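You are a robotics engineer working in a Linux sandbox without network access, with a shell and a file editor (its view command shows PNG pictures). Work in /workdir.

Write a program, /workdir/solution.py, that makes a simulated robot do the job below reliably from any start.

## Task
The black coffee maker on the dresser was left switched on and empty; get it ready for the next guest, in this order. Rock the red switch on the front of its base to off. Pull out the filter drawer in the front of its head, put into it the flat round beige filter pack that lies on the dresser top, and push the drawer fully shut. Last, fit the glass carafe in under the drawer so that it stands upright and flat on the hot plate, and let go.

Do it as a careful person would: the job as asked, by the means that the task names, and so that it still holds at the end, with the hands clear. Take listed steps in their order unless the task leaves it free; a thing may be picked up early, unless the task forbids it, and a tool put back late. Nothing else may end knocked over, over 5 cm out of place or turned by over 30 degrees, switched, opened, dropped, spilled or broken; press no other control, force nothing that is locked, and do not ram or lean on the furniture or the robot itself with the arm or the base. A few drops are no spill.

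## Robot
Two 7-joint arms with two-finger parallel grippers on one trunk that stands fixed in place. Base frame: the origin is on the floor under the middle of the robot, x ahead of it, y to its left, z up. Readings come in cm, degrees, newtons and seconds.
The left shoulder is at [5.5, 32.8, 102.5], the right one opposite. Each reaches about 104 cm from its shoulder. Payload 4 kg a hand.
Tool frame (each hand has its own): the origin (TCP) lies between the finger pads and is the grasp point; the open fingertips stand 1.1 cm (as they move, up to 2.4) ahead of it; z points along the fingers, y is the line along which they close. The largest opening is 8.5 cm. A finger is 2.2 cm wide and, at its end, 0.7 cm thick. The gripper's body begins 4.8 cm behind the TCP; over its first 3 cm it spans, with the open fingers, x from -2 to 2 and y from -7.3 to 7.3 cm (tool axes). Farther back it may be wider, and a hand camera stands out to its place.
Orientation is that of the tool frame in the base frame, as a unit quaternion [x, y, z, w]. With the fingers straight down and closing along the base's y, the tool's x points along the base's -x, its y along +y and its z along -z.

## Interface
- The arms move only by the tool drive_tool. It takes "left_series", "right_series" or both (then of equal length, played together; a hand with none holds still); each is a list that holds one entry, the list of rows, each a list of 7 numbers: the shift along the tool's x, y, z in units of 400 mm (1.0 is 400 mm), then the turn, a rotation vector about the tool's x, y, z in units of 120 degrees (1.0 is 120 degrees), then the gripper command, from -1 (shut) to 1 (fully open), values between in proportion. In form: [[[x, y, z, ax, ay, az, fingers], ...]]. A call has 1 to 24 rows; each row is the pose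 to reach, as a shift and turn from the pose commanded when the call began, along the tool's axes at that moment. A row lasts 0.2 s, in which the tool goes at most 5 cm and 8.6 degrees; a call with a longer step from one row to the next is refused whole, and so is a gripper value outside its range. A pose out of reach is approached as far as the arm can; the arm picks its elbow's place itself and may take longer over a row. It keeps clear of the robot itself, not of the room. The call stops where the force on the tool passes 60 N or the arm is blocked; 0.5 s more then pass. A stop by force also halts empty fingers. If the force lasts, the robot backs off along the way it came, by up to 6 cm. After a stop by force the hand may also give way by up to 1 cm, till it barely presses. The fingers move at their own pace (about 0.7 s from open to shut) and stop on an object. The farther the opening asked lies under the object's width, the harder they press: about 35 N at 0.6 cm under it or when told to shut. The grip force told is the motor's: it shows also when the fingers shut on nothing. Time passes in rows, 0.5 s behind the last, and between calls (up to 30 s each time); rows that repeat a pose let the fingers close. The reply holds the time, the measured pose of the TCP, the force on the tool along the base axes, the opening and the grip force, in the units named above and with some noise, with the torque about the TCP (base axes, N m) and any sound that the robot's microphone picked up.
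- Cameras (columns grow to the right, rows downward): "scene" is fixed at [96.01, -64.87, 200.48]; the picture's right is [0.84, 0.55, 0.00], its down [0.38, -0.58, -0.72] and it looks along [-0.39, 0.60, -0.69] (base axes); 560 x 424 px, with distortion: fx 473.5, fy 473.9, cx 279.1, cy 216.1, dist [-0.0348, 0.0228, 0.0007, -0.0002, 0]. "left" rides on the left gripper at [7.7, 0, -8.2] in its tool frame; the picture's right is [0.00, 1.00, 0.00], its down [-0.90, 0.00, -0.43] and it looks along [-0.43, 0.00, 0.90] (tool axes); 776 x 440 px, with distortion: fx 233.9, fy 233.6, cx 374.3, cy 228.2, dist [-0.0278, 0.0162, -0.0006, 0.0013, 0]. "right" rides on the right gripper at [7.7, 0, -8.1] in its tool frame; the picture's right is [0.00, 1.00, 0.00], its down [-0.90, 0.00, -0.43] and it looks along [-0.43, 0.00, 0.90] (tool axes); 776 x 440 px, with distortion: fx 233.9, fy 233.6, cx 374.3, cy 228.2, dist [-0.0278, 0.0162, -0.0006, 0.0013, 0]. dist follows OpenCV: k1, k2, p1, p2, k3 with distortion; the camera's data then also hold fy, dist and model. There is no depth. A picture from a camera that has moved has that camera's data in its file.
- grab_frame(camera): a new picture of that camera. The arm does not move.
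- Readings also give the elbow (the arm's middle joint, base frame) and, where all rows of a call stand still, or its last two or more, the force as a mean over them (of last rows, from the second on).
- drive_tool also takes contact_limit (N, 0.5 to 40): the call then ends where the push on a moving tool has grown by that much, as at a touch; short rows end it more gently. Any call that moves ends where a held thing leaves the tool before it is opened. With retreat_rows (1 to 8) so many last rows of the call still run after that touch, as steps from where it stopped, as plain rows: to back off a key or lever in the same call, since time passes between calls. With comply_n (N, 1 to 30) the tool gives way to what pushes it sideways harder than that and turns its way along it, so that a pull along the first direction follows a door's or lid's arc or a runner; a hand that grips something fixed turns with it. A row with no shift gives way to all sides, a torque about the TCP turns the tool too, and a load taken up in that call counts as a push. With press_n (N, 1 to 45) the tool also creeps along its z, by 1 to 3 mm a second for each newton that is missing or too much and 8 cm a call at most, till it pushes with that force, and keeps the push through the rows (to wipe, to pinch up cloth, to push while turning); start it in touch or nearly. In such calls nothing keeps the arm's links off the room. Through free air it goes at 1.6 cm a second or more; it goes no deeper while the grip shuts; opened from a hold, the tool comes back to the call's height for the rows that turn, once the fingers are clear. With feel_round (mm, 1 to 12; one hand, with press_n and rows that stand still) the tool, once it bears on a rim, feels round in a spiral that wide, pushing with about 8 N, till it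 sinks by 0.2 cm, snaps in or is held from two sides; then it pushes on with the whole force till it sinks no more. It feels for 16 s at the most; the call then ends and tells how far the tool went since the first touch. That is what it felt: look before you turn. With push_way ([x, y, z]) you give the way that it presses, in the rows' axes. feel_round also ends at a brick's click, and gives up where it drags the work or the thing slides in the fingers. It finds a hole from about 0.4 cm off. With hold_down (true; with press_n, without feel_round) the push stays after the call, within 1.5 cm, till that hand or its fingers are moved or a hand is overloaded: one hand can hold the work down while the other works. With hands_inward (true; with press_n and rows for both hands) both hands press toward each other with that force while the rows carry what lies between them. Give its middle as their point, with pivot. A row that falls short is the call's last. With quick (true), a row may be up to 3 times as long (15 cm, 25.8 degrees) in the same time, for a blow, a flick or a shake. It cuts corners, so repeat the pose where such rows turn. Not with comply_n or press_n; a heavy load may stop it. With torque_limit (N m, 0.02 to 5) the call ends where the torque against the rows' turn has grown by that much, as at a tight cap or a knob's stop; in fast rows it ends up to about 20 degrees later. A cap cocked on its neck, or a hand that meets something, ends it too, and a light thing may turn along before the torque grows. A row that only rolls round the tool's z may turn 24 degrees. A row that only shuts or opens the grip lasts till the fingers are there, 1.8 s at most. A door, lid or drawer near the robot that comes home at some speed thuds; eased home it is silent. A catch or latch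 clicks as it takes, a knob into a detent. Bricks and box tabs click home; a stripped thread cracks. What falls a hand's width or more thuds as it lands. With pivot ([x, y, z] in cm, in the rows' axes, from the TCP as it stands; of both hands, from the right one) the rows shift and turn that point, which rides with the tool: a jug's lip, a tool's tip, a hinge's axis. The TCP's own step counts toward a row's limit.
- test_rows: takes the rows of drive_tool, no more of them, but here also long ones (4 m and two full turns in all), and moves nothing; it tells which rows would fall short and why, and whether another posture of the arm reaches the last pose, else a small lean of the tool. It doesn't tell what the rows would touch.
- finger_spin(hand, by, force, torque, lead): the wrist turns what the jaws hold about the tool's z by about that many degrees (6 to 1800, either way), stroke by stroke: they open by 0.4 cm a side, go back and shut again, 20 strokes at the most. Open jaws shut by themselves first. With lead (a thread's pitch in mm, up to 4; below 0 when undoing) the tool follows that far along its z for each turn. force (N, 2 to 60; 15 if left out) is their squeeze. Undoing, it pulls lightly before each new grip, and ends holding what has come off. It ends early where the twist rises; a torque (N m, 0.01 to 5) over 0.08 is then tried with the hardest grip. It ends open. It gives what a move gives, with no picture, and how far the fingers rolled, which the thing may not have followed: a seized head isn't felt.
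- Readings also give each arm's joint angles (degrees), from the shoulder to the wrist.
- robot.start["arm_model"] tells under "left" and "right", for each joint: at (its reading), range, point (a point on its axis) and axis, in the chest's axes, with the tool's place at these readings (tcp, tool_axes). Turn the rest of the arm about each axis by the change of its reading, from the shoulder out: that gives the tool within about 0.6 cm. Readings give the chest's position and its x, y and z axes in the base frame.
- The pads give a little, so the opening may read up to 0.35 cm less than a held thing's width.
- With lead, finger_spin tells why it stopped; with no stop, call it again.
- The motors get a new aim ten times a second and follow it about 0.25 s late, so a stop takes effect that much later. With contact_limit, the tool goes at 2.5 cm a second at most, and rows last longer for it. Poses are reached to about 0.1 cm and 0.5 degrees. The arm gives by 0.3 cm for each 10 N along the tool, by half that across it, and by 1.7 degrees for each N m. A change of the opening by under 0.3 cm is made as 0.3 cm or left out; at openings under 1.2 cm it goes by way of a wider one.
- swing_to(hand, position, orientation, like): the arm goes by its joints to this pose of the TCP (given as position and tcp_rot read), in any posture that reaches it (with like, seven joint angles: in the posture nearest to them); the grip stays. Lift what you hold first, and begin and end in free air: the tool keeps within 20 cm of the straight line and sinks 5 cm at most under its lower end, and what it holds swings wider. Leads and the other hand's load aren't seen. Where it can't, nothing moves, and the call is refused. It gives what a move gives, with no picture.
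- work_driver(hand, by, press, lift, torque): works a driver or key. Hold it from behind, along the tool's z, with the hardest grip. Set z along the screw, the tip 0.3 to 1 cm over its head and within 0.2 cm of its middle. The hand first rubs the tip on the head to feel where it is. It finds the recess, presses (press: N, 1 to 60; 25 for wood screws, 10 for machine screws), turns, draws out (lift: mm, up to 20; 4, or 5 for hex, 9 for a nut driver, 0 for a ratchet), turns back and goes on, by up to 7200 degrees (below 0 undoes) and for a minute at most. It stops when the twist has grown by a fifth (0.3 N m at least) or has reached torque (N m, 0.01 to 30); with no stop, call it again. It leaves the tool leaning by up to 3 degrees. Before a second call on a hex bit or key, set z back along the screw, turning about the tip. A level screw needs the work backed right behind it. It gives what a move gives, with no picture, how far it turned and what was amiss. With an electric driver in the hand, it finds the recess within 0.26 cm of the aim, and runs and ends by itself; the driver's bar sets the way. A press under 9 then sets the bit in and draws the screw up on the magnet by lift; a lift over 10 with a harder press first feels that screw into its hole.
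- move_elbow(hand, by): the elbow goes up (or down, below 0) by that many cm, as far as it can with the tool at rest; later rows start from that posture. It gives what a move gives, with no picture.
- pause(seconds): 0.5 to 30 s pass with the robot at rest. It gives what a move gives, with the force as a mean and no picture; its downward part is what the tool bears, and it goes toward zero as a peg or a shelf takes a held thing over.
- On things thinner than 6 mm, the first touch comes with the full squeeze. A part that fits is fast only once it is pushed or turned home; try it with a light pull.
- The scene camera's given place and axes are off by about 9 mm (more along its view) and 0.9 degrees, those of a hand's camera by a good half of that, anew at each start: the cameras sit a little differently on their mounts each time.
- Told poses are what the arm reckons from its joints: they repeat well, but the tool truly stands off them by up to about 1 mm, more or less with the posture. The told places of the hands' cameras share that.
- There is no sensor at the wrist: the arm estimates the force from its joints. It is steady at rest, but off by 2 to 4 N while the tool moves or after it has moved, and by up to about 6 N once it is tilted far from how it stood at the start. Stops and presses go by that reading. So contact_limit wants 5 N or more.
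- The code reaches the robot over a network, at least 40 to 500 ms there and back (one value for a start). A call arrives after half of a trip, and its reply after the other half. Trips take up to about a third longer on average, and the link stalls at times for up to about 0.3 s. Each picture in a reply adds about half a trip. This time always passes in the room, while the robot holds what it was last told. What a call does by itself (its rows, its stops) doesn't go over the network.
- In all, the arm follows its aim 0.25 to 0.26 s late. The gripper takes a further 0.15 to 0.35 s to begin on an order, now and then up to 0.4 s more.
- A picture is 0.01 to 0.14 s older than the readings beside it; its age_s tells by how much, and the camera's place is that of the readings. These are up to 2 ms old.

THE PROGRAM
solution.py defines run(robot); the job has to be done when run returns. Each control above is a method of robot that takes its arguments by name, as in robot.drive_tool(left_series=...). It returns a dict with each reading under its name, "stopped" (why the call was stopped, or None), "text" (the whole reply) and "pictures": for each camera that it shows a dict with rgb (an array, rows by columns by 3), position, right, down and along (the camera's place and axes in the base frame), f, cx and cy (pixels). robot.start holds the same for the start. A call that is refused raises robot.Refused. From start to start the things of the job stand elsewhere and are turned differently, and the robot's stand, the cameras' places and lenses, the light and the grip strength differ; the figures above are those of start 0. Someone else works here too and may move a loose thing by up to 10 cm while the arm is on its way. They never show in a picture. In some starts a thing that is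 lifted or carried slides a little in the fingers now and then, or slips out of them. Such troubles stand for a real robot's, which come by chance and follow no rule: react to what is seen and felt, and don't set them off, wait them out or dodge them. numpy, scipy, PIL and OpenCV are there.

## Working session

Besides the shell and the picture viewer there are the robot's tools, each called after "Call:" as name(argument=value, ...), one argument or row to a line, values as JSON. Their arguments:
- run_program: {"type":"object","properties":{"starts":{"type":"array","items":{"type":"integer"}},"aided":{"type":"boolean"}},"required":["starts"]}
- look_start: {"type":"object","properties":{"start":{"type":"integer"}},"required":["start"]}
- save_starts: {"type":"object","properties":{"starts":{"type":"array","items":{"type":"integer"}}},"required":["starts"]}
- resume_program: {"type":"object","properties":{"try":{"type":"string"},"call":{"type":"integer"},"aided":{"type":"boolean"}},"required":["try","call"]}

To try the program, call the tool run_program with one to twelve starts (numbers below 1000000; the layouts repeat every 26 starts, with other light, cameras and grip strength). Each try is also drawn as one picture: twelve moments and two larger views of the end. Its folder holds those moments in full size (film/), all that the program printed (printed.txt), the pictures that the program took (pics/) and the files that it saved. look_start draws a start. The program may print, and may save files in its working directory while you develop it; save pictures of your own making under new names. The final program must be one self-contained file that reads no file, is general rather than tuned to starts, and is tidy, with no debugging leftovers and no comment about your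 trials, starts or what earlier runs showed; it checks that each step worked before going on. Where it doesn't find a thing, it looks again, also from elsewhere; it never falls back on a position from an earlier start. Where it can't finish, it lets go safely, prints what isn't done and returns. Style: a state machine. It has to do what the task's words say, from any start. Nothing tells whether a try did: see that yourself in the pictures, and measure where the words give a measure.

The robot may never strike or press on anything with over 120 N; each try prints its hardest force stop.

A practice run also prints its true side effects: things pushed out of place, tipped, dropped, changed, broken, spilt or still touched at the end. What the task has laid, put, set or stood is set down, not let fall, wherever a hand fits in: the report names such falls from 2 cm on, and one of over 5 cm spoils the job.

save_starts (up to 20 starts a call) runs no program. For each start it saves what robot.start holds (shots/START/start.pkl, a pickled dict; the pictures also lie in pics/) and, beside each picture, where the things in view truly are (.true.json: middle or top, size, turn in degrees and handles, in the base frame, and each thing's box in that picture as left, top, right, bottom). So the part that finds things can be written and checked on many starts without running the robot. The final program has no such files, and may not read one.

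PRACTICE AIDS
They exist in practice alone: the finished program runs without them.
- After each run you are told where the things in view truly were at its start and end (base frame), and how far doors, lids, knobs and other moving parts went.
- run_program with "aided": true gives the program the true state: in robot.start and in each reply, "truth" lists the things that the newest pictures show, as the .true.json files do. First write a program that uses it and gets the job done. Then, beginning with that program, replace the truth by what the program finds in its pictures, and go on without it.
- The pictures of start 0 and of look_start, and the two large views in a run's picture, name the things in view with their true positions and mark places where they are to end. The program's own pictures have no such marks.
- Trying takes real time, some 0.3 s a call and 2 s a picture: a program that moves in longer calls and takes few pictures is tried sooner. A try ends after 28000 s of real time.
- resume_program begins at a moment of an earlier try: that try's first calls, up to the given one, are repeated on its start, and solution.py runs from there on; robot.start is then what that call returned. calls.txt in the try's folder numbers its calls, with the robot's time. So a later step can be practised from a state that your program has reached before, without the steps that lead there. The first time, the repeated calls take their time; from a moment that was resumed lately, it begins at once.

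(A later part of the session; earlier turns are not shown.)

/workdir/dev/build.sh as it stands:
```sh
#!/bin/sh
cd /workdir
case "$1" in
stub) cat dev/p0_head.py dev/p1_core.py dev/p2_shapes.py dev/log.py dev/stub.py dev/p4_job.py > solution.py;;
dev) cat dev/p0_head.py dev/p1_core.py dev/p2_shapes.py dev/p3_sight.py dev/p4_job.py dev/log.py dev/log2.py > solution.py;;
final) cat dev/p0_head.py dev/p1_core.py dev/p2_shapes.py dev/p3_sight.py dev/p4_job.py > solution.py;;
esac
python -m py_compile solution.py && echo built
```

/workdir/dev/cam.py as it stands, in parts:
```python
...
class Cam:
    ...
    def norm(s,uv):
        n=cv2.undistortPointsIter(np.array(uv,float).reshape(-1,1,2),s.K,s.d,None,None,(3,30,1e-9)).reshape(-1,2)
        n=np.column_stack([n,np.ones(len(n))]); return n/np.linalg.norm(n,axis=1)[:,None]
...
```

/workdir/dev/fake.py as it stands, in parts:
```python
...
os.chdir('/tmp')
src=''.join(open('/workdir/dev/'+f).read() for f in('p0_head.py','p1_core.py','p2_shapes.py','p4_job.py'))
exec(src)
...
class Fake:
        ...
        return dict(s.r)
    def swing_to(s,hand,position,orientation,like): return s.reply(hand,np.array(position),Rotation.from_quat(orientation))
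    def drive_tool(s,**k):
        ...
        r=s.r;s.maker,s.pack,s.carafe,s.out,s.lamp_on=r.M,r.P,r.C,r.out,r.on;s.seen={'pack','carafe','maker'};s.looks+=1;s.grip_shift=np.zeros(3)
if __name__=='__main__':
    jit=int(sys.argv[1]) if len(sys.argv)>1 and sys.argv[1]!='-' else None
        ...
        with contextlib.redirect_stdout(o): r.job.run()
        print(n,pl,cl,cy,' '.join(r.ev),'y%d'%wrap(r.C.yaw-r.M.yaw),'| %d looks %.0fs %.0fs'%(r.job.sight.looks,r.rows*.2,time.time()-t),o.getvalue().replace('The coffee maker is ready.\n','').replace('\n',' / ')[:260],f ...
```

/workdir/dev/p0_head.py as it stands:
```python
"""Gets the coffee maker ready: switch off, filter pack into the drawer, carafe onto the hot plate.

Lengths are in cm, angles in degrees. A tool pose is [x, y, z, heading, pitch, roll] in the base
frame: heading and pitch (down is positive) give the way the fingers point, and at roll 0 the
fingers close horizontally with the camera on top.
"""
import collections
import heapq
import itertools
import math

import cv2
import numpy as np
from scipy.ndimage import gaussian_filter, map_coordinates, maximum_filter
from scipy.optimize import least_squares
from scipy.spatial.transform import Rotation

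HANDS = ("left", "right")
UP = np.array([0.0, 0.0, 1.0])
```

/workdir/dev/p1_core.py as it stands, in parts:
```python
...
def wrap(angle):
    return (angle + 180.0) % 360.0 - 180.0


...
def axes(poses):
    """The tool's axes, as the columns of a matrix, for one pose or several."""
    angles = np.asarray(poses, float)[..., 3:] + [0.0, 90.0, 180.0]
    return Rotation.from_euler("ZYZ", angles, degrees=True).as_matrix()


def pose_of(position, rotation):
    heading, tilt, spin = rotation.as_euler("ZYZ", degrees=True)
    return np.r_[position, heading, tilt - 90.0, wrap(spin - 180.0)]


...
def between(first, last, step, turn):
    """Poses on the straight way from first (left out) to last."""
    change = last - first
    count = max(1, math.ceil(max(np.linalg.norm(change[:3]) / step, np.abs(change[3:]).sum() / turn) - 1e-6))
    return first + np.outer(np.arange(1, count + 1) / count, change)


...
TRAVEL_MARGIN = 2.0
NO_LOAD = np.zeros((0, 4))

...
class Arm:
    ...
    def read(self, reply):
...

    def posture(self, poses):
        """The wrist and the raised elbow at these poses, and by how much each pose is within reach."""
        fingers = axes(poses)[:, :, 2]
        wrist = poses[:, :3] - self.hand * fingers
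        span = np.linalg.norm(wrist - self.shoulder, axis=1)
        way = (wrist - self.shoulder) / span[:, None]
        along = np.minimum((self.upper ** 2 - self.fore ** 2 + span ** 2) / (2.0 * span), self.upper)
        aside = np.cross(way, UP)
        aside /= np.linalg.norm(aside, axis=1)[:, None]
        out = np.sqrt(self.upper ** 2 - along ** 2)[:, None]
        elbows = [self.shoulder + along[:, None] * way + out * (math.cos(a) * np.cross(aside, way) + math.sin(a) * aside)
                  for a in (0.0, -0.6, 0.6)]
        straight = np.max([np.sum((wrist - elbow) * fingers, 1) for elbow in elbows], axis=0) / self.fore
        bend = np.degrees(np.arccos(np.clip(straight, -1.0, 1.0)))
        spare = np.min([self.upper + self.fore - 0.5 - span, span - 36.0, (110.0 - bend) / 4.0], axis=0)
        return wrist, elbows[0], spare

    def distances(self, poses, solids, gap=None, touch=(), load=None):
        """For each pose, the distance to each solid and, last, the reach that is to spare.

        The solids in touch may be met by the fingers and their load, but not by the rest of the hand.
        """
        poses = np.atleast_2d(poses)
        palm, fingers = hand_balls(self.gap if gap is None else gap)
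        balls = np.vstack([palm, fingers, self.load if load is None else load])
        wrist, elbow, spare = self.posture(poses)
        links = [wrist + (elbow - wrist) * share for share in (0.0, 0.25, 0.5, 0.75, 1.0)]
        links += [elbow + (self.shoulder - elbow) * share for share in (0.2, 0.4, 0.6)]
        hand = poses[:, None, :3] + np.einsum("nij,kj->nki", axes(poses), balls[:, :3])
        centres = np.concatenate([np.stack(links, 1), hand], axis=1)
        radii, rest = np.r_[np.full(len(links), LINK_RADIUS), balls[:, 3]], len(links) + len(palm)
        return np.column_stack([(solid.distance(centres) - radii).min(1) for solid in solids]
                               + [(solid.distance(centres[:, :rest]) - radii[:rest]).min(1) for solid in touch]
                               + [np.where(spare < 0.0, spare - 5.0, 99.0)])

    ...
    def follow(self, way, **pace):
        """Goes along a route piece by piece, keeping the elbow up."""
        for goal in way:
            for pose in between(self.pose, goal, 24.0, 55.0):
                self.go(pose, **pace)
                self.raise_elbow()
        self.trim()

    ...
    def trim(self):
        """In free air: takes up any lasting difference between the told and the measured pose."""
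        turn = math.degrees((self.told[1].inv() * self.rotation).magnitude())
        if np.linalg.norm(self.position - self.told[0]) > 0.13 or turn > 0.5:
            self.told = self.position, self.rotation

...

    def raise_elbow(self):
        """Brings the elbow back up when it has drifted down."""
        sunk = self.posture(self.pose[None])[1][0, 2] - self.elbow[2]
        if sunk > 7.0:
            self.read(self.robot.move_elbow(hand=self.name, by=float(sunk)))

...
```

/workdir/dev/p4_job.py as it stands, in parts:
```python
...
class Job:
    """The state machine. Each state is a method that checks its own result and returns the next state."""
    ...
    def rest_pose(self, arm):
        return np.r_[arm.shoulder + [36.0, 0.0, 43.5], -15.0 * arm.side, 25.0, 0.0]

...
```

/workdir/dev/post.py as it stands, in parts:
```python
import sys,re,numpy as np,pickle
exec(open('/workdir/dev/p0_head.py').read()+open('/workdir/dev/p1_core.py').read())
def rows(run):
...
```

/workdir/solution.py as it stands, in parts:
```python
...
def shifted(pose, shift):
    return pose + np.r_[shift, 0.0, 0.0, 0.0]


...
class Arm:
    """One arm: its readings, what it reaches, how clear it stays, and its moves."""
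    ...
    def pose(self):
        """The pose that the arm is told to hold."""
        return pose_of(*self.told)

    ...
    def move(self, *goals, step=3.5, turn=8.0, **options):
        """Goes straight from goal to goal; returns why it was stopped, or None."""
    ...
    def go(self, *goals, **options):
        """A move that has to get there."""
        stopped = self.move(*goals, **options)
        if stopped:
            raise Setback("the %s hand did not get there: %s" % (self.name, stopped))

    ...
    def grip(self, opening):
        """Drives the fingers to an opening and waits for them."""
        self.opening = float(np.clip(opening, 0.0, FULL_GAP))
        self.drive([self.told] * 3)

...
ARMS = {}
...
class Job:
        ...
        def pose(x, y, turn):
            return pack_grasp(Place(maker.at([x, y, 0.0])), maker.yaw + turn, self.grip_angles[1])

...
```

View /workdir/pics/v.png

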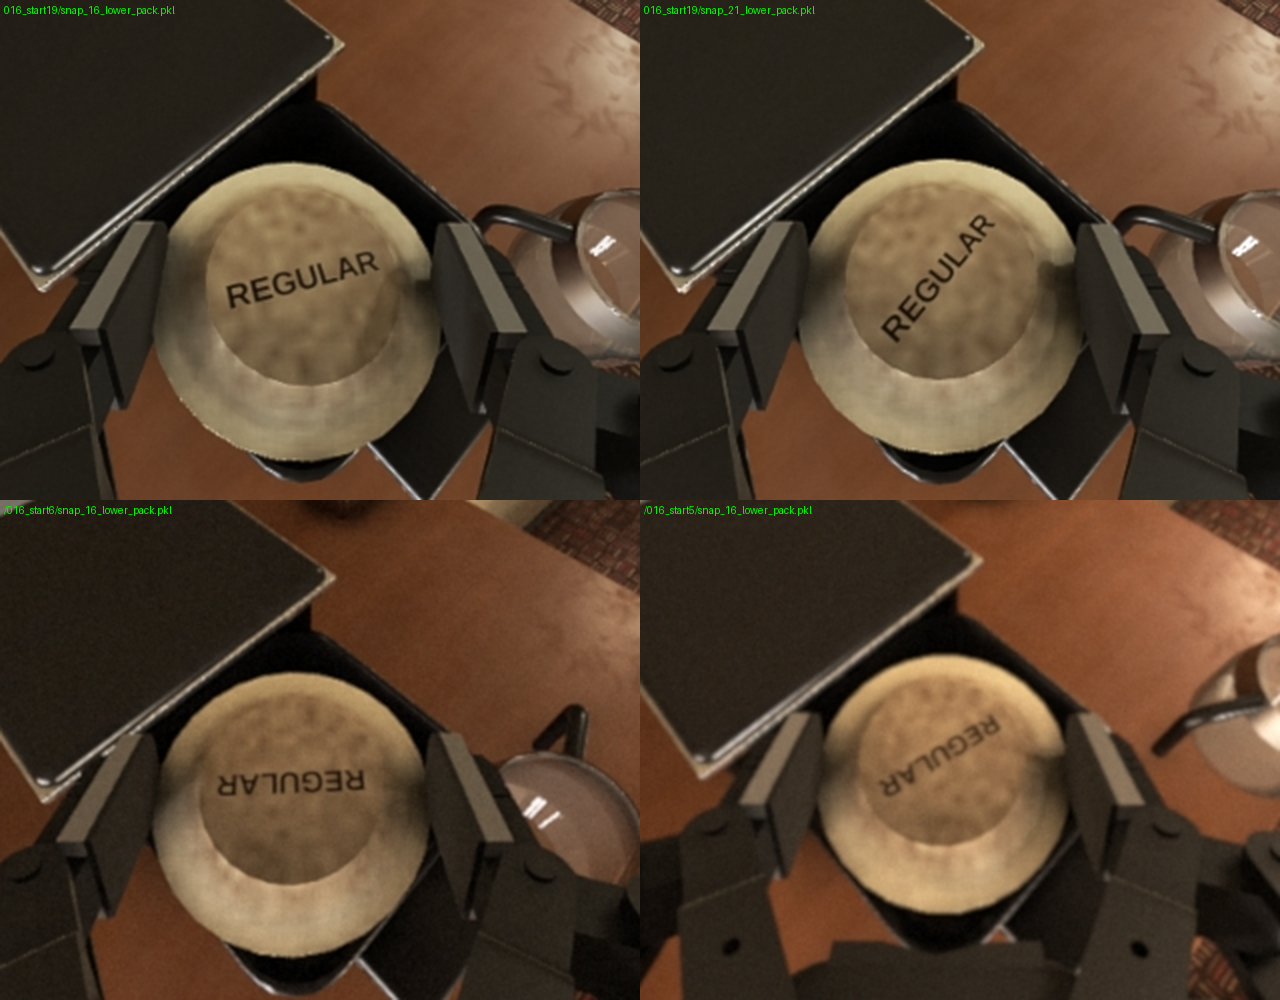

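```bash
cd /workdir && cat > dev/e10.py <<'EOF'
def run(robot):
    a = Arm(robot, 'left'); ARMS['left'] = a; a.opening = 6.3
    last = [None]
    def say(tag):
        rep = robot.grab_frame(camera='left'); t = {x['name']: x for x in rep['truth']}.get('regular coffee filter pack')
        if not t: print(tag, 'unseen'); return
        v = np.r_[a.rotation.inv().apply(np.array(t['centre']) - a.position), t['tilt'], t['yaw'] - a.pose[3], a.gap]
        if last[0] is None or np.abs((v - last[0]) / [.15, .15, .15, 3, 3, .04]).max() > 1: print(tag, v.round(2)); last[0] = v
    p = a.pose; say('start')
    for h in (0, 2, 5, 10, 20):
        for k in range(6):
            st = a.move(shifted(p, [0, 10 * (k % 2), h]), step=2.2)
            say('h%d k%d %s' % (h, k, (st or '')[:40]))
            if st: return
    a.go(shifted(p, [0, 3, -.6])); a.grip(8.5)
EOF
dev/build.sh stub && cat dev/e10.py >> solution.py
```

```text
built
```

Call:
resume_program(
  try="016_start3",
  call=48,
  aided=true,
)

```text
start 3: the program ran to its end; ended at 113 s after 37 calls; force stops 0; side effects: none; picture: runs/017_start3/film.png
truly, at the start (base frame, cm): coffee maker switch middle [66.2, -2.5, 116.3], turned to 12.0 degrees (shut -12.0, open 12.0); coffee maker filter drawer middle [72.1, 1.5, 131.1], slid to 0.0 (shut 0.0, open 10.0); regular coffee filter pack middle [54.2, 11.3, 115.7], turned -132.0 degrees; coffee carafe middle [77.4, -14.8, 119.9], turned -83.0 degrees; coffee maker hot plate top [72.8, 1.5, 117.5], turned -90.0 degrees; top dresser drawer middle [62.3, 46.3, 90.7], slid to 0.0 (shut 0.0, open 35.2); television power key middle [71.4, 19.6, 126.0], slid to -0.0 (shut 0.0, open 0.2); television channel down key middle [71.4, 19.6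, 132.0], slid to -0.0 (shut 0.0, open 0.2); television volume up key middle [71.4, 19.6, 135.0], slid to -0.0 (shut 0.0, open 0.2); television volume down key middle [71.4, 19.6, 138.0], slid to -0.0 (shut 0.0, open 0.2)
truly, at the end (base frame, cm): coffee maker switch middle [66.0, -2.5, 116.2], turned to -12.0 degrees (shut -12.0, open 12.0); coffee maker filter drawer middle [62.0, 1.6, 131.1], slid to 10.0 (shut 0.0, open 10.0); regular coffee filter pack middle [55.7, 18.5, 115.7], turned -133.0 degrees; coffee carafe middle [77.4, -14.8, 119.9], turned -83.0 degrees; coffee maker hot plate top [72.7, 1.5, 117.5], turned -90.0 degrees; television power key middle [71.4, 19.6, 126.0], slid to -0.0 (shut 0.0, open 0.2); television channel up key middle [71.4, 19.6, 129.0], slid to -0.0 (shut 0.0, open 0.2); television channel down key middle [71.4, 19.6, 132.0], slid to -0.0 (shut 0.0, open 0.2); television volume up key middle [71.4, 19.6, 135.0], slid to -0.0 (shut 0.0, open 0.2); television volume down key middle [71.4, 19.6, 138.0], slid to -0.0 (shut 0.0, open 0.2); coffee maker middle [76.9, 1.5, 125.8], turned -90.0 degrees; coffee maker water tank middle [83.5, 1.5, 125.2], turned -90.0 degrees; top dresser drawer middle [62.3, 46.3, 90.7], slid to 0.0 (shut 0.0, open 35.2)
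truly, parts that move: coffee maker switch turns from -12 (shut) to 12 (open) degrees: 12 at the start, -12 to 12 on the way, -12 at the end; coffee maker filter drawer slides from 0 (shut) to 100 (open) mm: 0 at the start, 0 to 100 on the way, 100 at the end; top dresser drawer slides from 0 (shut) to 352 (open) mm: 0 at the start, 0 to 0 on the way, 0 at the end; television power key slides from 0 (shut) to 2 (open) mm: -0 at the start, -0 to -0 on the way, -0 at the end; television channel down key slides from 0 (shut) to 2 (open) mm: -0 at the start, -0 to -0 on the way, -0 at the end; television volume up key slides from 0 (shut) to 2 (open) mm: -0 at the start, -0 to -0 on the way, -0 at the end; television volume down key slides from 0 (shut) to 2 (open) mm: -0 at the start, -0 to -0 on the way, -0 at the end; television channel up key slides from 0 (shut) to 2 (open) mm: -0 at the start, -0 to -0 on the way, -0 at the end
start [-6.3000e-01 -6.0000e-02  1.2100e+00  0.0000e+00 -1.1187e+02  7.0800e+00]
h2 k5  [-6.0000e-01 -3.0000e-02  1.2300e+00  2.0000e+00 -1.0887e+02  6.9900e+00]
h5 k5 stopped in row 6 (left hand): the held t [  -4.44    2.11    6.07    0.   -112.7     6.35]
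```

```bash
cd /workdir && python - <<'EOF'
c=open('dev/p1_core.py').read()
a=c.index('    def posture(self, poses):'); b=c.index('    def distances(')
c=c[:a]+'''    def posture(self, poses):
        """The wrist and the elbow, which is kept up and outward, at these poses, and the reach that is to spare."""
        fingers = axes(poses)[:, :, 2]
        wrist = poses[:, :3] - self.hand * fingers
        span = np.linalg.norm(wrist - self.shoulder, axis=1)
        way = (wrist - self.shoulder) / span[:, None]
        along = np.minimum((self.upper ** 2 - self.fore ** 2 + span ** 2) / (2.0 * span), self.upper)
        outward = np.array([0.0, 0.75 * self.side, 1.0])
        aside = outward - (way @ outward)[:, None] * way
        aside *= (np.sqrt(self.upper ** 2 - along ** 2) / np.linalg.norm(aside, axis=1))[:, None]
        elbow = self.shoulder + along[:, None] * way + aside
        bend = np.degrees(np.arccos(np.clip(np.sum((wrist - elbow) * fingers, 1) / self.fore, -1.0, 1.0)))
        return wrist, elbow, np.min([self.upper + self.fore - 0.5 - span, span - 36.0, (112.0 - bend) / 4.0], axis=0)

'''+c[b:]
open('dev/p1_core.py','w').write(c)
EOF
cat > dev/t7.py <<'EOF'
import sys; args=sys.argv[1:]; sys.argv=['x']; sys.path.insert(0,'/workdir/dev')
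from fake import *
import io,contextlib,warnings; warnings.filterwarnings('ignore')
def joints(arm,pose,elbow=None):
    w,e,_=arm.posture(pose[None]); w,e=w[0],(e[0] if elbow is None else elbow)
    u=(e-arm.shoulder);u/=np.linalg.norm(u);f=w-e;f/=np.linalg.norm(f)
    y=np.cross(u,f);y/=np.linalg.norm(y)
    a=Rotation.from_matrix(np.column_stack([np.cross(y,u),y,u])).as_euler('ZYZ',degrees=True)
    F=np.column_stack([np.cross(y,f),y,f]);b=Rotation.from_matrix(F.T@axes(pose)).as_euler('ZYZ',degrees=True)
    s=-arm.side
    return np.array([s*a[0],a[1],s*a[2],np.degrees(np.arccos(u@f)),s*b[0],b[1],s*wrap(b[2]-180)])
if __name__=='__main__':
  r=Fake(0);J=Job(r)
  print(joints(J.arms[0],np.array([64,25,142,-35,30,0.]),np.array([15,31,144.])).round(),'log [17 12 42 54 -56 78 49]')
  print(joints(J.arms[1],np.array([60,-24,124,93,22,0.]),np.array([31,-46,134.])).round(),'log [-27 42 -21 47 -54 105 94]')
  print('rest',joints(J.arms[0],J.rest_pose(J.arms[0])).round(),J.arms[0].posture(J.rest_pose(J.arms[0])[None])[1].round())
  for n in range(26):
    r=Fake(n);r.job=Job(r);Q=[];rep=r.reply
    def spy(h,p,R,gap=None):
        if abs(R.as_matrix()[2,2])<.99: Q.append(joints(r.job.arms[h=='right'],pose_of(p,R)))
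        return rep(h,p,R,gap)
    r.reply=spy;o=io.StringIO()
    with contextlib.redirect_stdout(o): r.job.run()
    Q=np.array(Q);print(n,Q.min(0).round().astype(int),Q.max(0).round().astype(int),' '.join(r.ev[1:]),o.getvalue().replace('The coffee maker is ready.\n','').replace('\n',' / ')[:100])
EOF
python dev/t7.py
```

```text
[ 11.  13. -34.  54.  55.  76. -49.] log [17 12 42 54 -56 78 49]
[-27.  42.  21.  47.  54. 105. -93.] log [-27 42 -21 47 -54 105 94]
rest [-91.  38. 163.  77. -59.  85.  30.] [[  5.  59. 136.]]
0 [-91  18  22  15 -98  23 -44] [ 55  45 163 104   4  96 102] Sl0 Dl Pl-20/30 E-45/38 Dl calr3 Cr31/22 s-20 
1 [-91  18  26  16 -98  34 -20] [ 48  44 163 105 -14  94  92] Sl0 Dl Pl-20/30 E-45/38 Dl Cl-19/22 s-20 
2 [ -91   13   22   15 -100   28  -25] [ 54  38 163 113 -13 102  99] Sl0 Dl Pl-20/30 E-45/46 Dl Cl-31/22 s0 
3 [ -91   10   19   19 -103   42  -13] [ 59  47 163 118 -19 106 113] Sl0 Dl Pl-20/30 E-45/50 Dl Cl-3/14 s80 
4 [-91  11  18  23 -99  29 -79] [ 62  44 163 118  29 105 106] Sl0 Dl Pl-20/30 E-45/51 Dl calr2 Cr58/22 s-20 
5 [ -91   18   30   14 -101   25  -76] [ 42  52 163 108  31  97 103] Sl0 Dl Pl-20/30 E-45/40 Dl Cl-93/22 s30 
6 [-91  18  22  15 -98  23 -82] [ 55  54 163 103  32 106  97] Sl-40 Dl Pl-20/30 E-45/38 Dl calr3 Cr89/22 s-20 
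7 [ -91   13   22   16 -100   18  -68] [ 54  40 163 115  28 102 105] Sl0 Dl Pl-20/30 E-45/46 Dl Cl-75/22 s30 
8 [-91  14  27  15 -98  22 -15] [ 51  38 163 107 -17  96 101] Sl0 Dl Pl-30/30 E-45/44 Dl Cl-43/22 s10 
9 [ -91   15   14   28 -100   27  -80] [ 67  50 163 114  33 102  95] Sl-30 Dl Pl-20/30 E-33/31 Dl calr2 Cr77/22 s-20 
10 [ -91   10   19   19 -117    8  -83] [ 63  53 163 116  38 106 111] Sl0 Dl Pl-20/30 E-45/50 Dl calr3 Cr68/14 s-80 
11 [-100   13   14   28 -100   17  -21] [ 67  50 163 120 -13 102  98] Sl0 Dl Pl-10/30 E-45/51 Dl calr2 Cr37/22 s-20 
12 [ -97   15   21   18 -101   14  -28] [ 57  45 163 116 -10  99  98] Sl0 Dl Pl-10/30 E-45/47 Dl calr2 Cr35/22 s-10 
13 [ -98   13   22   16 -100   22  -25] [ 54  44 163 121 -13 102  98] Sl0 Dl Pl-20/30 E-45/46 Dl calr2 Cr30/22 s-10 
14 [-91  14  27  15 -98  27 -15] [ 51  38 163 105 -17  96  96] Sl0 Dl Pl-30/30 E-45/44 Dl Cl-37/22 s-10 
15 [ -91   17   38   14 -100   33  -68] [ 34  41 163 104  29  91 101] Sl0 Dl Pl-20/30 E-45/39 Dl Cl-73/22 s20 
16 [-107   11   22   23  -99   23  -17] [ 57  51 163 122 -17 104 101] Sl0 Dl Pl-20/30 E-45/51 Dl calr2 Cr27/22 s-10 
17 [ -91   15   27   17 -101   14  -86] [ 50  51 163 112  34 111  96] Sl0 Dl Pl-10/30 E-45/47 Dl calr2 Cr93/22 s-20 
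18 [ -91   15   21   18 -101   30  -28] [ 57  45 163 116 -10  99  98] Sl0 Dl Pl-10/30 E-45/47 Dl calr2 Cr15/22 s-10 
19 [-91  14  24  15 -98  15 -74] [ 51  50 163 105  31 107 102] Sl-10 Dl Pl-30/30 E-45/44 Dl Cl-87/22 s70 
20 [ -91   13   22   15 -100    9  -20] [ 54  38 163 108 -14 102 104] Sl0 Dl Pl-20/30 E-45/46 Dl Cl-57/22 s20 
21 [-91  11  22  23 -99  14 -27] [ 57  38 163 114  -1 104 105] Sl0 Dl Pl-10/30 E-45/51 Dl Cl-61/22 s10 
22 [-101    9    3   20 -105    8  -83] [ 85  58 169 115  61 112 101] Sr-45 Dr Pr-15/30 E0/51 Dr call0 Cl-63/14 s-30 
23 [ -91   16   31   17 -101   14  -70] [ 42  49 163 109  29 106 107] Sl0 Dl Pl-10/30 E-45/47 Dl Cl-87/22 s40 
24 [ -91   17   34   14 -106    6  -25] [ 35  55 163 103 -11  98 108] Sl0 Dl Pl-20/30 E-45/39 Dl Cl-42/14 s80 
25 [-91  18  22  10 -99  15 -69] [ 55  61 163 100  27  96 102] Sl0 Dl Pl-20/30 E-45/38 Dl calr3 Cr54/22 s-40 
```

```bash
cd /workdir && python - <<'EOF'
c=open('dev/p1_core.py').read()
a=c.index('    def posture(self, poses):'); b=c.index('    def distances(')
c=c[:a]+'''    def posture(self, poses):
        """The wrist and the elbow at these poses, and the reach that is to spare.

        The elbow is kept up and outward: were it to pass over the shoulder, the first joint would wind up.
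        """
        fingers = axes(poses)[:, :, 2]
        wrist = poses[:, :3] - self.hand * fingers
        span = np.linalg.norm(wrist - self.shoulder, axis=1)
        way = (wrist - self.shoulder) / span[:, None]
        ahead = (poses[:, :3] - self.shoulder) * [1.0, 1.0, 0.0]
        ahead /= np.linalg.norm(ahead, axis=1)[:, None]
        aside = UP + 0.55 * self.side * np.cross(UP, ahead)
        aside -= np.sum(aside * way, 1)[:, None] * way
        along = np.minimum((self.upper ** 2 - self.fore ** 2 + span ** 2) / (2.0 * span), self.upper)
        aside *= (np.sqrt(self.upper ** 2 - along ** 2) / np.linalg.norm(aside, axis=1))[:, None]
        elbow = self.shoulder + along[:, None] * way + aside
        bend = np.degrees(np.arccos(np.clip(np.sum((wrist - elbow) * fingers, 1) / self.fore, -1.0, 1.0)))
        spare = [self.upper + self.fore - 0.5 - span, span - 35.0, (112.0 - bend) / 4.0,
                 np.sum((wrist - self.shoulder) * ahead, 1) - 7.0]
        return wrist, elbow, np.min(spare, axis=0)

'''+c[b:]
open('dev/p1_core.py','w').write(c)
t=open('dev/t7.py').read()
t=t.replace("s*a[2],np","-s*a[2],np").replace("s*b[0],b[1],s*wrap","-s*b[0],b[1],-s*wrap")
open('dev/t7.py','w').write(t)
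p=open('dev/p4_job.py').read()
p=p.replace("arm.shoulder + [36.0, 0.0, 43.5], -15.0 * arm.side, 25.0, 0.0]","arm.shoulder + [40.0, 2.0 * arm.side, 44.0], -10.0 * arm.side, 25.0, 0.0]")
open('dev/p4_job.py','w').write(p)
EOF
python dev/t7.py
```

```text
[ 11.  13.  34.  54. -55.  76.  49.] log [17 12 42 54 -56 78 49]
[-27.  42. -21.  47. -54. 105.  93.] log [-27 42 -21 47 -54 105 94]
rest [ -98.   34. -154.   75.   53.   77.  -26.] [[  2.  56. 138.]]
0 [ -98   21 -154   15  -26   25 -102] [ 53  46 -35 104 101  98  62] Sl0 Dl Pl-20/30 E-45/38 Dl calr3 Cr31/22 s-20 
1 [ -98   22 -154   16    9   33  -92] [ 44  46 -38 105 101  97  22] Sl0 Dl Pl-20/30 E-45/38 Dl Cl-19/22 s-20 
2 [ -98   19 -154   15    8   30  -99] [ 52  37 -36 113 101 104  26] Sl0 Dl Pl-20/30 E-45/46 Dl Cl-31/22 s0 
3 [ -98   18 -154   19   20   44 -113] [ 51  48 -35 118 106 112  12] Sl0 Dl Pl-20/30 E-45/50 Dl Cl-3/14 s80 
4 [ -98   18 -154   23  -39   26 -107] [ 51  43 -36 118 101 109  84] Sl0 Dl Pl-20/30 E-45/51 Dl calr2 Cr58/22 s-20 
5 [ -98   20 -154   14  -38   26 -103] [ 40  51 -38 108 101  99  78] Sl0 Dl Pl-20/30 E-45/40 Dl Cl-93/22 s30 
6 [ -98   21 -154   15  -42   23  -97] [ 53  53 -35 103 101 107  85] Sl-40 Dl Pl-20/30 E-45/38 Dl calr3 Cr89/22 s-20 
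7 [ -98   19 -154   16  -33   21 -105] [ 52  39 -36 115 101 104  71] Sl0 Dl Pl-20/30 E-45/46 Dl Cl-75/22 s30 
8 [ -98   20 -154   15   14   26 -102] [ 43  38 -46 107 101 101  16] Sl0 Dl Pl-30/30 E-45/44 Dl Cl-43/22 s10 
9 [ -98   20 -154   28  -42   26  -96] [ 58  51 -32 114 101 107  87] Sl-30 Dl Pl-20/30 E-33/31 Dl calr2 Cr77/22 s-20 
10 [ -98   18 -154   19 -167    3 -164] [ 53  52 -37 117 109 106  87] Sl0 Dl Pl-20/30 E-45/50 Dl calr3 Cr68/14 s-80 
11 [-103   20 -154   28    5   14  -98] [ 58  50 -32 120 101 107  27] Sl0 Dl Pl-10/30 E-45/51 Dl calr2 Cr37/22 s-20 
12 [-104   20 -154   18   -7   13  -98] [ 48  46 -35 116 101 103  39] Sl0 Dl Pl-10/30 E-45/47 Dl calr2 Cr35/22 s-10 
13 [-100   19 -154   16    8   19  -99] [ 52  43 -36 121 101 104  26] Sl0 Dl Pl-20/30 E-45/46 Dl calr2 Cr30/22 s-10 
14 [ -98   20 -154   15   14   27  -95] [ 43  38 -46 105 101 101  16] Sl0 Dl Pl-30/30 E-45/44 Dl Cl-37/22 s-10 
15 [ -98   21 -154   14  -32   31 -101] [ 29  40 -41 104 101  95  70] Sl0 Dl Pl-20/30 E-45/39 Dl Cl-73/22 s20 
16 [-117   18 -154   23   12   16 -102] [ 51  47 -41 122 101 109  18] Sl0 Dl Pl-20/30 E-45/51 Dl calr2 Cr27/22 s-10 
17 [ -98   20 -154   17  -41   15  -97] [ 39  46 -40 112 101 104  91] Sl0 Dl Pl-10/30 E-45/47 Dl calr2 Cr93/22 s-20 
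18 [ -98   20 -154   18    1   23  -99] [ 48  46 -35 116 101 103  31] Sl0 Dl Pl-10/30 E-45/47 Dl calr2 Cr15/22 s-10 
19 [ -98   18 -154   15  -36   17 -103] [ 46  51 -30 105 101 112  76] Sl-10 Dl Pl-30/30 E-45/44 Dl Cl-87/22 s70 
20 [ -98   19 -154   15    8   10 -105] [ 52  37 -36 108 101 104  24] Sl0 Dl Pl-20/30 E-45/46 Dl Cl-57/22 s20 
21 [ -98   18 -154   23   12   14 -106] [ 51  34 -41 114 101 109  18] Sl0 Dl Pl-10/30 E-45/51 Dl Cl-61/22 s10 
22 [-179   15 -163   54    6   47 -101] [179  52 -93 120  98 105  24] Sr-45 Dr Pr-15/30 E0/51 Dr Cr-13/32 s20 
23 [ -98   18 -154   17  -33   16 -108] [ 37  48 -36 109 101 110  71] Sl0 Dl Pl-10/30 E-45/47 Dl Cl-87/22 s40 
24 [ -98   20 -154   14    4    4 -107] [ 31  55 -35 103 108 100  28] Sl0 Dl Pl-20/30 E-45/39 Dl Cl-42/14 s80 
25 [ -98   22 -154   10  -36    7 -102] [ 53  61 -33 100 101  98  70] Sl0 Dl Pl-20/30 E-45/38 Dl calr3 Cr54/22 s-40 
```

```bash
cd /workdir && python - <<'EOF'
c=open('dev/p1_core.py').read()
c=c.replace("0.55 * self.side","0.8 * self.side").replace('''                 np.sum((wrist - self.shoulder) * ahead, 1) - 7.0]''','''                 np.sum((wrist - self.shoulder) * ahead, 1) - 7.0, 40.0 - np.abs(np.degrees(wound)) / 4.0]''').replace('''        spare = [self.upper''','''        wound = np.arctan2(elbow[:, 1] - self.shoulder[1], elbow[:, 0] - self.shoulder[0])
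        spare = [self.upper''')
open('dev/p1_core.py','w').write(c)
EOF
python dev/t7.py | cut -c1-170
```

```text
[ 11.  13.  34.  54. -55.  76.  49.] log [17 12 42 54 -56 78 49]
[-27.  42. -21.  47. -54. 105.  93.] log [-27 42 -21 47 -54 105 94]
rest [ -91.   35. -156.   75.   60.   82.  -29.] [[  5.  57. 137.]]
0 [ -91   25 -156   15    1   23 -102] [ 52  48 -45 104 106 100  40] Sl0 Dl Pl-20/30 E-45/38 Dl calr3 Cr31/22 s-20 
1 [ -91   27 -156   16   25   42  -91] [ 42  48 -49 105 106  99  16] Sl0 Dl Pl-20/30 E-45/38 Dl Cl-19/22 s-20 
2 [ -91   24 -156   15   23   37  -99] [ 51  41 -44 113 106 105  22] Sl0 Dl Pl-20/30 E-45/46 Dl Cl-31/22 s0 
3 [ -91   23 -156   19  -38    9 -100] [ 51  39 -54 121 119 109  83] Sl0 Dl Pl-20/30 E-45/50 Dl calr3 Cr-3/14 s80 
4 [ -91   22 -156   23  -26   33 -108] [ 49  45 -46 118 106 111  77] Sl0 Dl Pl-20/30 E-45/51 Dl calr2 Cr58/22 s-20 
5 [ -91   24 -156   14  -26   22 -103] [ 38  53 -49 108 106 103  74] Sl0 Dl Pl-20/30 E-45/40 Dl Cl-93/22 s30 
6 [ -91   25 -156   15  -30   26  -97] [ 52  55 -45 103 106 106  81] Sl-40 Dl Pl-20/30 E-45/38 Dl calr3 Cr89/22 s-20 
7 [ -91   23 -156   16  -15   30 -106] [ 51  44 -44 115 106 110  61] Sl0 Dl Pl-20/30 E-45/46 Dl Cl-75/22 s30 
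8 [ -91   25 -156   15   30   36 -102] [ 40  39 -58 107 106 104  13] Sl0 Dl Pl-30/30 E-45/44 Dl Cl-43/22 s10 
9 [ -91   24 -156   28  -24   35  -96] [ 56  52 -41 114 105 110  73] Sl-30 Dl Pl-20/30 E-33/31 Dl calr2 Cr77/22 s-20 
10 [ -91   23 -156   19  -36   12 -111] [ 51  54 -51 117 110 109  83] Sl0 Dl Pl-20/30 E-45/50 Dl calr3 Cr68/14 s-80 
11 [ -91   24 -156   28   22   26  -98] [ 56  52 -41 120 105 110  15] Sl0 Dl Pl-10/30 E-45/51 Dl calr2 Cr37/22 s-20 
12 [ -93   25 -156   18   18   17  -97] [ 44  48 -45 116 106 105  26] Sl0 Dl Pl-10/30 E-45/47 Dl calr2 Cr35/22 s-10 
13 [ -91   24 -156   16   23   32  -98] [ 51  48 -44 121 106 106  21] Sl0 Dl Pl-20/30 E-45/46 Dl calr2 Cr30/22 s-10 
14 [ -91   25 -156   15   30   37  -95] [ 41  39 -58 105 106 104  13] Sl0 Dl Pl-30/30 E-45/44 Dl Cl-37/22 s-10 
15 [ -91   25 -156   14  -11   31 -101] [ 26  42 -52 104 106  98  55] Sl0 Dl Pl-20/30 E-45/39 Dl Cl-73/22 s20 
16 [-102   22 -156   23   29   29 -102] [ 49  53 -49 122 106 111  13] Sl0 Dl Pl-20/30 E-45/51 Dl calr2 Cr27/22 s-10 
17 [ -91   25 -156   17  -31   25  -96] [ 35  51 -51 112 106 111  85] Sl0 Dl Pl-10/30 E-45/47 Dl calr2 Cr93/22 s-20 
18 [ -91   25 -156   18   18   34  -98] [ 44  48 -45 116 106 105  26] Sl0 Dl Pl-10/30 E-45/47 Dl calr2 Cr15/22 s-10 
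19 [ -91   24 -156   15  -22   21 -104] [ 41  48 -51 105 106 104  70] Sl-10 Dl Pl-30/30 E-45/44 Dl Cl-87/22 s70 
20 [ -91   24 -156   15   24   19 -105] [ 51  39 -44 108 106 105  16] Sl0 Dl Pl-20/30 E-45/46 Dl Cl-57/22 s20 
21 [ -91   22 -156   23   29   18 -106] [ 49  39 -49 114 106 111  12] Sl0 Dl Pl-10/30 E-45/51 Dl Cl-61/22 s10 
22 [-160   18 -163   54   31   57 -101] [ -43   61 -102  120  101  110   -5] Sr-45 Dr Pr-15/30 E0/51 Dr Cr-13/32 s20 
23 [ -91   25 -156   17  -19   24 -107] [ 35  51 -54 109 106 105  65] Sl0 Dl Pl-10/30 E-45/47 Dl Cl-87/22 s40 
24 [ -91   24 -156   14   20   13 -107] [ 27  57 -45 103 113 106  20] Sl0 Dl Pl-20/30 E-45/39 Dl Cl-42/14 s80 
25 [ -91   26 -156   10  -24   18 -102] [ 52  61 -43 100 106 103  68] Sl0 Dl Pl-20/30 E-45/38 Dl calr3 Cr54/22 s-40 
```

```bash
cd /workdir && python - <<'EOF'
c=open('dev/p1_core.py').read()
a=c.index('    def raise_elbow(self):')
c=c[:a]+'''    def mind_elbow(self):
        """Brings the elbow back to its height when it has drifted; one that has crossed inward is raised."""
        wrist, wanted, _ = self.posture(self.pose[None])
        outward = self.side * np.cross(UP, wrist[0] - self.shoulder) @ (self.elbow - self.shoulder) > 0.0
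        rise = wanted[0, 2] - self.elbow[2]
        if np.linalg.norm(wanted[0] - self.elbow) > 5.0 and (outward or rise > 0.0) and abs(rise) > 0.5:
            self.read(self.robot.move_elbow(hand=self.name, by=float(rise)))

    def swing(self, pose):
        """Goes by the joints to a high pose in free air, into the posture with the elbow outward."""
        rotation = Rotation.from_matrix(axes(pose))
        self.read(self.robot.swing_to(hand=self.name, position=pose[:3].tolist(), like=REST_JOINTS,
                                      orientation=rotation.as_quat().tolist()))
        self.told = pose[:3], rotation
        self.trim()
'''
c=c.replace('''keeping the elbow up."""
        for goal in way:
            for pose in between(self.pose, goal, 24.0, 55.0):
                self.go(pose, **pace)
                self.raise_elbow()''','''minding the elbow."""
        for goal in way:
            for pose in between(self.pose, goal, 14.0, 30.0):
                self.go(pose, **pace)
                self.mind_elbow()''')
c=c.replace("NO_LOAD = ","REST_JOINTS = [-91.0, 35.0, -156.0, 75.0, 60.0, 82.0, -29.0]\nNO_LOAD = ")
open('dev/p1_core.py','w').write(c)
f=open('dev/fake.py').read()
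if 'def move_elbow' not in f: f=f.replace("    def swing_to(","    def move_elbow(s,**k): return dict(s.r)\n    def swing_to(")
open('dev/fake.py','w').write(f)
EOF
dev/build.sh stub
```

```text
built
```

Call:
run_program(
  starts=[3,17,22],
  aided=true,
)

```text
start 3: the program ran to its end; ended at 367 s after 243 calls; force stops 0; side effects: none; picture: runs/018_start3/film.png
truly, at the start (base frame, cm): coffee maker switch middle [66.2, -2.5, 116.3], turned to 12.0 degrees (shut -12.0, open 12.0); coffee maker filter drawer middle [72.1, 1.5, 131.1], slid to 0.0 (shut 0.0, open 10.0); regular coffee filter pack middle [54.2, 11.3, 115.7], turned -132.0 degrees; coffee carafe middle [77.4, -14.8, 119.9], turned -83.0 degrees; coffee maker hot plate top [72.8, 1.5, 117.5], turned -90.0 degrees; top dresser drawer middle [62.3, 46.3, 90.7], slid to 0.0 (shut 0.0, open 35.2); television power key middle [71.4, 19.6, 126.0], slid to -0.0 (shut 0.0, open 0.2); television channel down key middle [71.4, 19.6, 132.0], slid to -0.0 (shut 0.0, open 0.2); television volume up key middle [71.4, 19.6, 135.0], slid to -0.0 (shut 0.0, open 0.2); television volume down key middle [71.4, 19.6, 138.0], slid to -0.0 (shut 0.0, open 0.2)
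truly, at the end (base frame, cm): coffee maker switch middle [66.0, -2.5, 116.2], turned to -12.0 degrees (shut -12.0, open 12.0); coffee maker filter drawer middle [62.0, 1.6, 131.1], slid to 10.0 (shut 0.0, open 10.0); regular coffee filter pack middle [58.9, 12.8, 115.7], turned 126.0 degrees; coffee carafe middle [77.4, -14.8, 119.9], turned -83.0 degrees; coffee maker hot plate top [72.6, 1.5, 117.5], turned -90.0 degrees; television volume down key middle [71.4, 19.6, 138.0], slid to -0.0 (shut 0.0, open 0.2); television volume up key middle [71.4, 19.6, 135.0], slid to -0.0 (shut 0.0, open 0.2); television channel down key middle [71.4, 19.6, 132.0], slid to -0.0 (shut 0.0, open 0.2); television channel up key middle [71.4, 19.6, 129.0], slid to -0.0 (shut 0.0, open 0.2); television power key middle [71.4, 19.6, 126.0], slid to -0.0 (shut 0.0, open 0.2); television middle [72.0, 60.2, 142.2], turned -90.0 degrees
truly, parts that move: coffee maker switch turns from -12 (shut) to 12 (open) degrees: 12 at the start, -12 to 12 on the way, -12 at the end; coffee maker filter drawer slides from 0 (shut) to 100 (open) mm: 0 at the start, 0 to 100 on the way, 100 at the end; top dresser drawer slides from 0 (shut) to 352 (open) mm: 0 at the start, 0 to 0 on the way, 0 at the end; television power key slides from 0 (shut) to 2 (open) mm: -0 at the start, -0 to -0 on the way, -0 at the end; television channel down key slides from 0 (shut) to 2 (open) mm: -0 at the start, -0 to -0 on the way, -0 at the end; television volume up key slides from 0 (shut) to 2 (open) mm: -0 at the start, -0 to -0 on the way, -0 at the end; television volume down key slides from 0 (shut) to 2 (open) mm: -0 at the start, -0 to -0 on the way, -0 at the end; television channel up key slides from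 0 (shut) to 2 (open) mm: -0 at the start, -0 to -0 on the way, -0 at the end
load_pack: the left hand did not get there: out of reach
set_pack_aside: the left hand did not get there: out of reach
load_pack: the left hand did not get there: out of reach
set_pack_aside: the left hand did not get there: out of reach
load_pack: the left hand did not get there: out of reach
set_pack_aside: the left hand did not get there: out of reach
load_pack: the left hand did not get there: out of reach
set_pack_aside: the left hand did not get there: out of reach
load_pack: the left hand did not get there: out of reach
set_pack_aside: the left hand did not get there: out of reach
load_pack: the left hand did not get there: out of reach
set_pack_aside: the left hand did not get there: stopped in row 5 (left hand): the held thing left the tool; the commanded pose is now the measured one
load_pack: the left hand did not get there: out of reach
set_pack_aside: the left hand did not get there: out of reach
Not done: put the filter pack into the drawer; shut the drawer; stand the carafe on the hot plate

start 17: the program ran to its end; ended at 261 s after 186 calls; force stops 0; side effects: none; picture: runs/018_start17/film.png
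truly, at the start (base frame, cm): coffee maker switch middle [71.2, 7.5, 116.3], turned to 12.0 degrees (shut -12.0, open 12.0); coffee maker filter drawer middle [77.1, 11.5, 131.1], slid to 0.0 (shut 0.0, open 10.0); regular coffee filter pack middle [63.2, 20.1, 115.7], turned -101.0 degrees; coffee carafe middle [57.3, -11.0, 119.9], turned 113.0 degrees; coffee maker hot plate top [77.8, 11.5, 117.5], turned -90.0 degrees; top dresser drawer middle [67.3, 56.3, 90.7], slid to 0.0 (shut 0.0, open 35.2)
truly, at the end (base frame, cm): coffee maker switch middle [71.1, 7.5, 116.2], turned to -12.0 degrees (shut -12.0, open 12.0); coffee maker filter drawer middle [77.1, 11.5, 131.1], slid to 0.01 (shut 0.0, open 10.0); coffee carafe middle [75.6, 11.5, 122.4], turned 2.0 degrees; coffee maker hot plate top [77.8, 11.5, 117.5], turned -90.0 degrees; television volume down key middle [76.4, 29.6, 138.0], slid to -0.0 (shut 0.0, open 0.2); television volume up key middle [76.4, 29.6, 135.0], slid to -0.0 (shut 0.0, open 0.2); television channel down key middle [76.4, 29.6, 132.0], slid to -0.0 (shut 0.0, open 0.2); television channel up key middle [76.4, 29.6, 129.0], slid to -0.0 (shut 0.0, open 0.2); television power key middle [76.4, 29.6, 126.0], slid to -0.0 (shut 0.0, open 0.2)
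truly, parts that move: coffee maker switch turns from -12 (shut) to 12 (open) degrees: 12 at the start, -12 to 12 on the way, -12 at the end; coffee maker filter drawer slides from 0 (shut) to 100 (open) mm: 0 at the start, 0 to 100 on the way, 0.1 at the end; top dresser drawer slides from 0 (shut) to 352 (open) mm: 0 at the start, 0 to 0 on the way, 0 at the end; television volume down key slides from 0 (shut) to 2 (open) mm: -0 at the start, -0 to -0 on the way, -0 at the end; television volume up key slides from 0 (shut) to 2 (open) mm: -0 at the start, -0 to -0 on the way, -0 at the end; television channel down key slides from 0 (shut) to 2 (open) mm: -0 at the start, -0 to -0 on the way, -0 at the end; television channel up key slides from 0 (shut) to 2 (open) mm: -0 at the start, -0 to -0 on the way, -0 at the end; television power key slides from 0 (shut) to 2 (open) mm: -0 at the start, -0 to -0 on the way, -0 at the end
fit_carafe: the carafe has slid in the fingers
fit_carafe: the carafe has slid in the fingers
The coffee maker is ready.

start 22: the program ran to its end; ended at 229 s after 155 calls; force stops 0; side effects: none; picture: runs/018_start22/film.png
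truly, at the start (base frame, cm): coffee maker switch middle [55.6, -52.1, 116.3], turned to 12.0 degrees (shut -12.0, open 12.0); coffee maker filter drawer middle [62.7, -53.5, 131.1], slid to 0.0 (shut 0.0, open 10.0); regular coffee filter pack middle [60.4, -36.2, 115.7], turned -44.0 degrees; coffee carafe middle [33.2, -60.1, 119.9], turned -33.0 degrees; coffee maker hot plate top [63.1, -54.0, 117.5], turned -135.0 degrees; boxed coffee portion middle [49.7, -86.5, 119.4], turned -135.0 degrees; coffee caddy middle [50.9, -87.7, 120.3], turned -135.0 degrees; boxed coffee portion middle [50.9, -87.7, 119.4], turned -135.0 degrees; boxed coffee portion middle [52.1, -88.9, 119.4], turned -135.0 degrees
truly, at the end (base frame, cm): coffee maker switch middle [55.6, -52.1, 116.2], turned to -12.0 degrees (shut -12.0, open 12.0); coffee maker filter drawer middle [62.6, -53.4, 131.1], slid to 0.0 (shut 0.0, open 10.0); regular coffee filter pack middle [63.4, -53.9, 130.4], turned -32.0 degrees; brewer basket top [63.1, -53.9, 129.7], turned -134.0 degrees; coffee carafe middle [61.6, -52.3, 122.4], turned -44.0 degrees; coffee maker hot plate top [63.1, -53.9, 117.5], turned -134.0 degrees; television volume down key middle [75.0, -40.1, 138.0], slid to -0.0 (shut 0.0, open 0.2); television volume up key middle [75.0, -40.1, 135.0], slid to -0.0 (shut 0.0, open 0.2); television channel down key middle [75.0, -40.1, 132.0], slid to -0.0 (shut 0.0, open 0.2); television channel up key middle [75.0, -40.1, 129.0], slid to -0.0 (shut 0.0, open 0.2); television power key middle [75.0, -40.1, 126.0], slid to -0.0 (shut 0.0, open 0.2); coffee maker middle [66.1, -56.9, 125.8], turned -134.0 degrees; coffee maker water tank middle [70.9, -61.5, 125.2], turned -134.0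 degrees
truly, parts that move: coffee maker switch turns from -12 (shut) to 12 (open) degrees: 12 at the start, -12 to 12 on the way, -12 at the end; coffee maker filter drawer slides from 0 (shut) to 100 (open) mm: 0 at the start, 0 to 100 on the way, 0 at the end; television volume down key slides from 0 (shut) to 2 (open) mm: -0 at the start, -0 to -0 on the way, -0 at the end; television volume up key slides from 0 (shut) to 2 (open) mm: -0 at the start, -0 to -0 on the way, -0 at the end; television channel down key slides from 0 (shut) to 2 (open) mm: -0 at the start, -0 to -0 on the way, -0 at the end; television channel up key slides from 0 (shut) to 2 (open) mm: -0 at the start, -0 to -0 on the way, -0 at the end; television power key slides from 0 (shut) to 2 (open) mm: -0 at the start, -0 to -0 on the way, -0 at the end; top dresser drawer slides from 0 (shut) to 352 (open) mm: 0 at the start, 0 to 0 on the way, 0 at the end
The coffee maker is ready.
```

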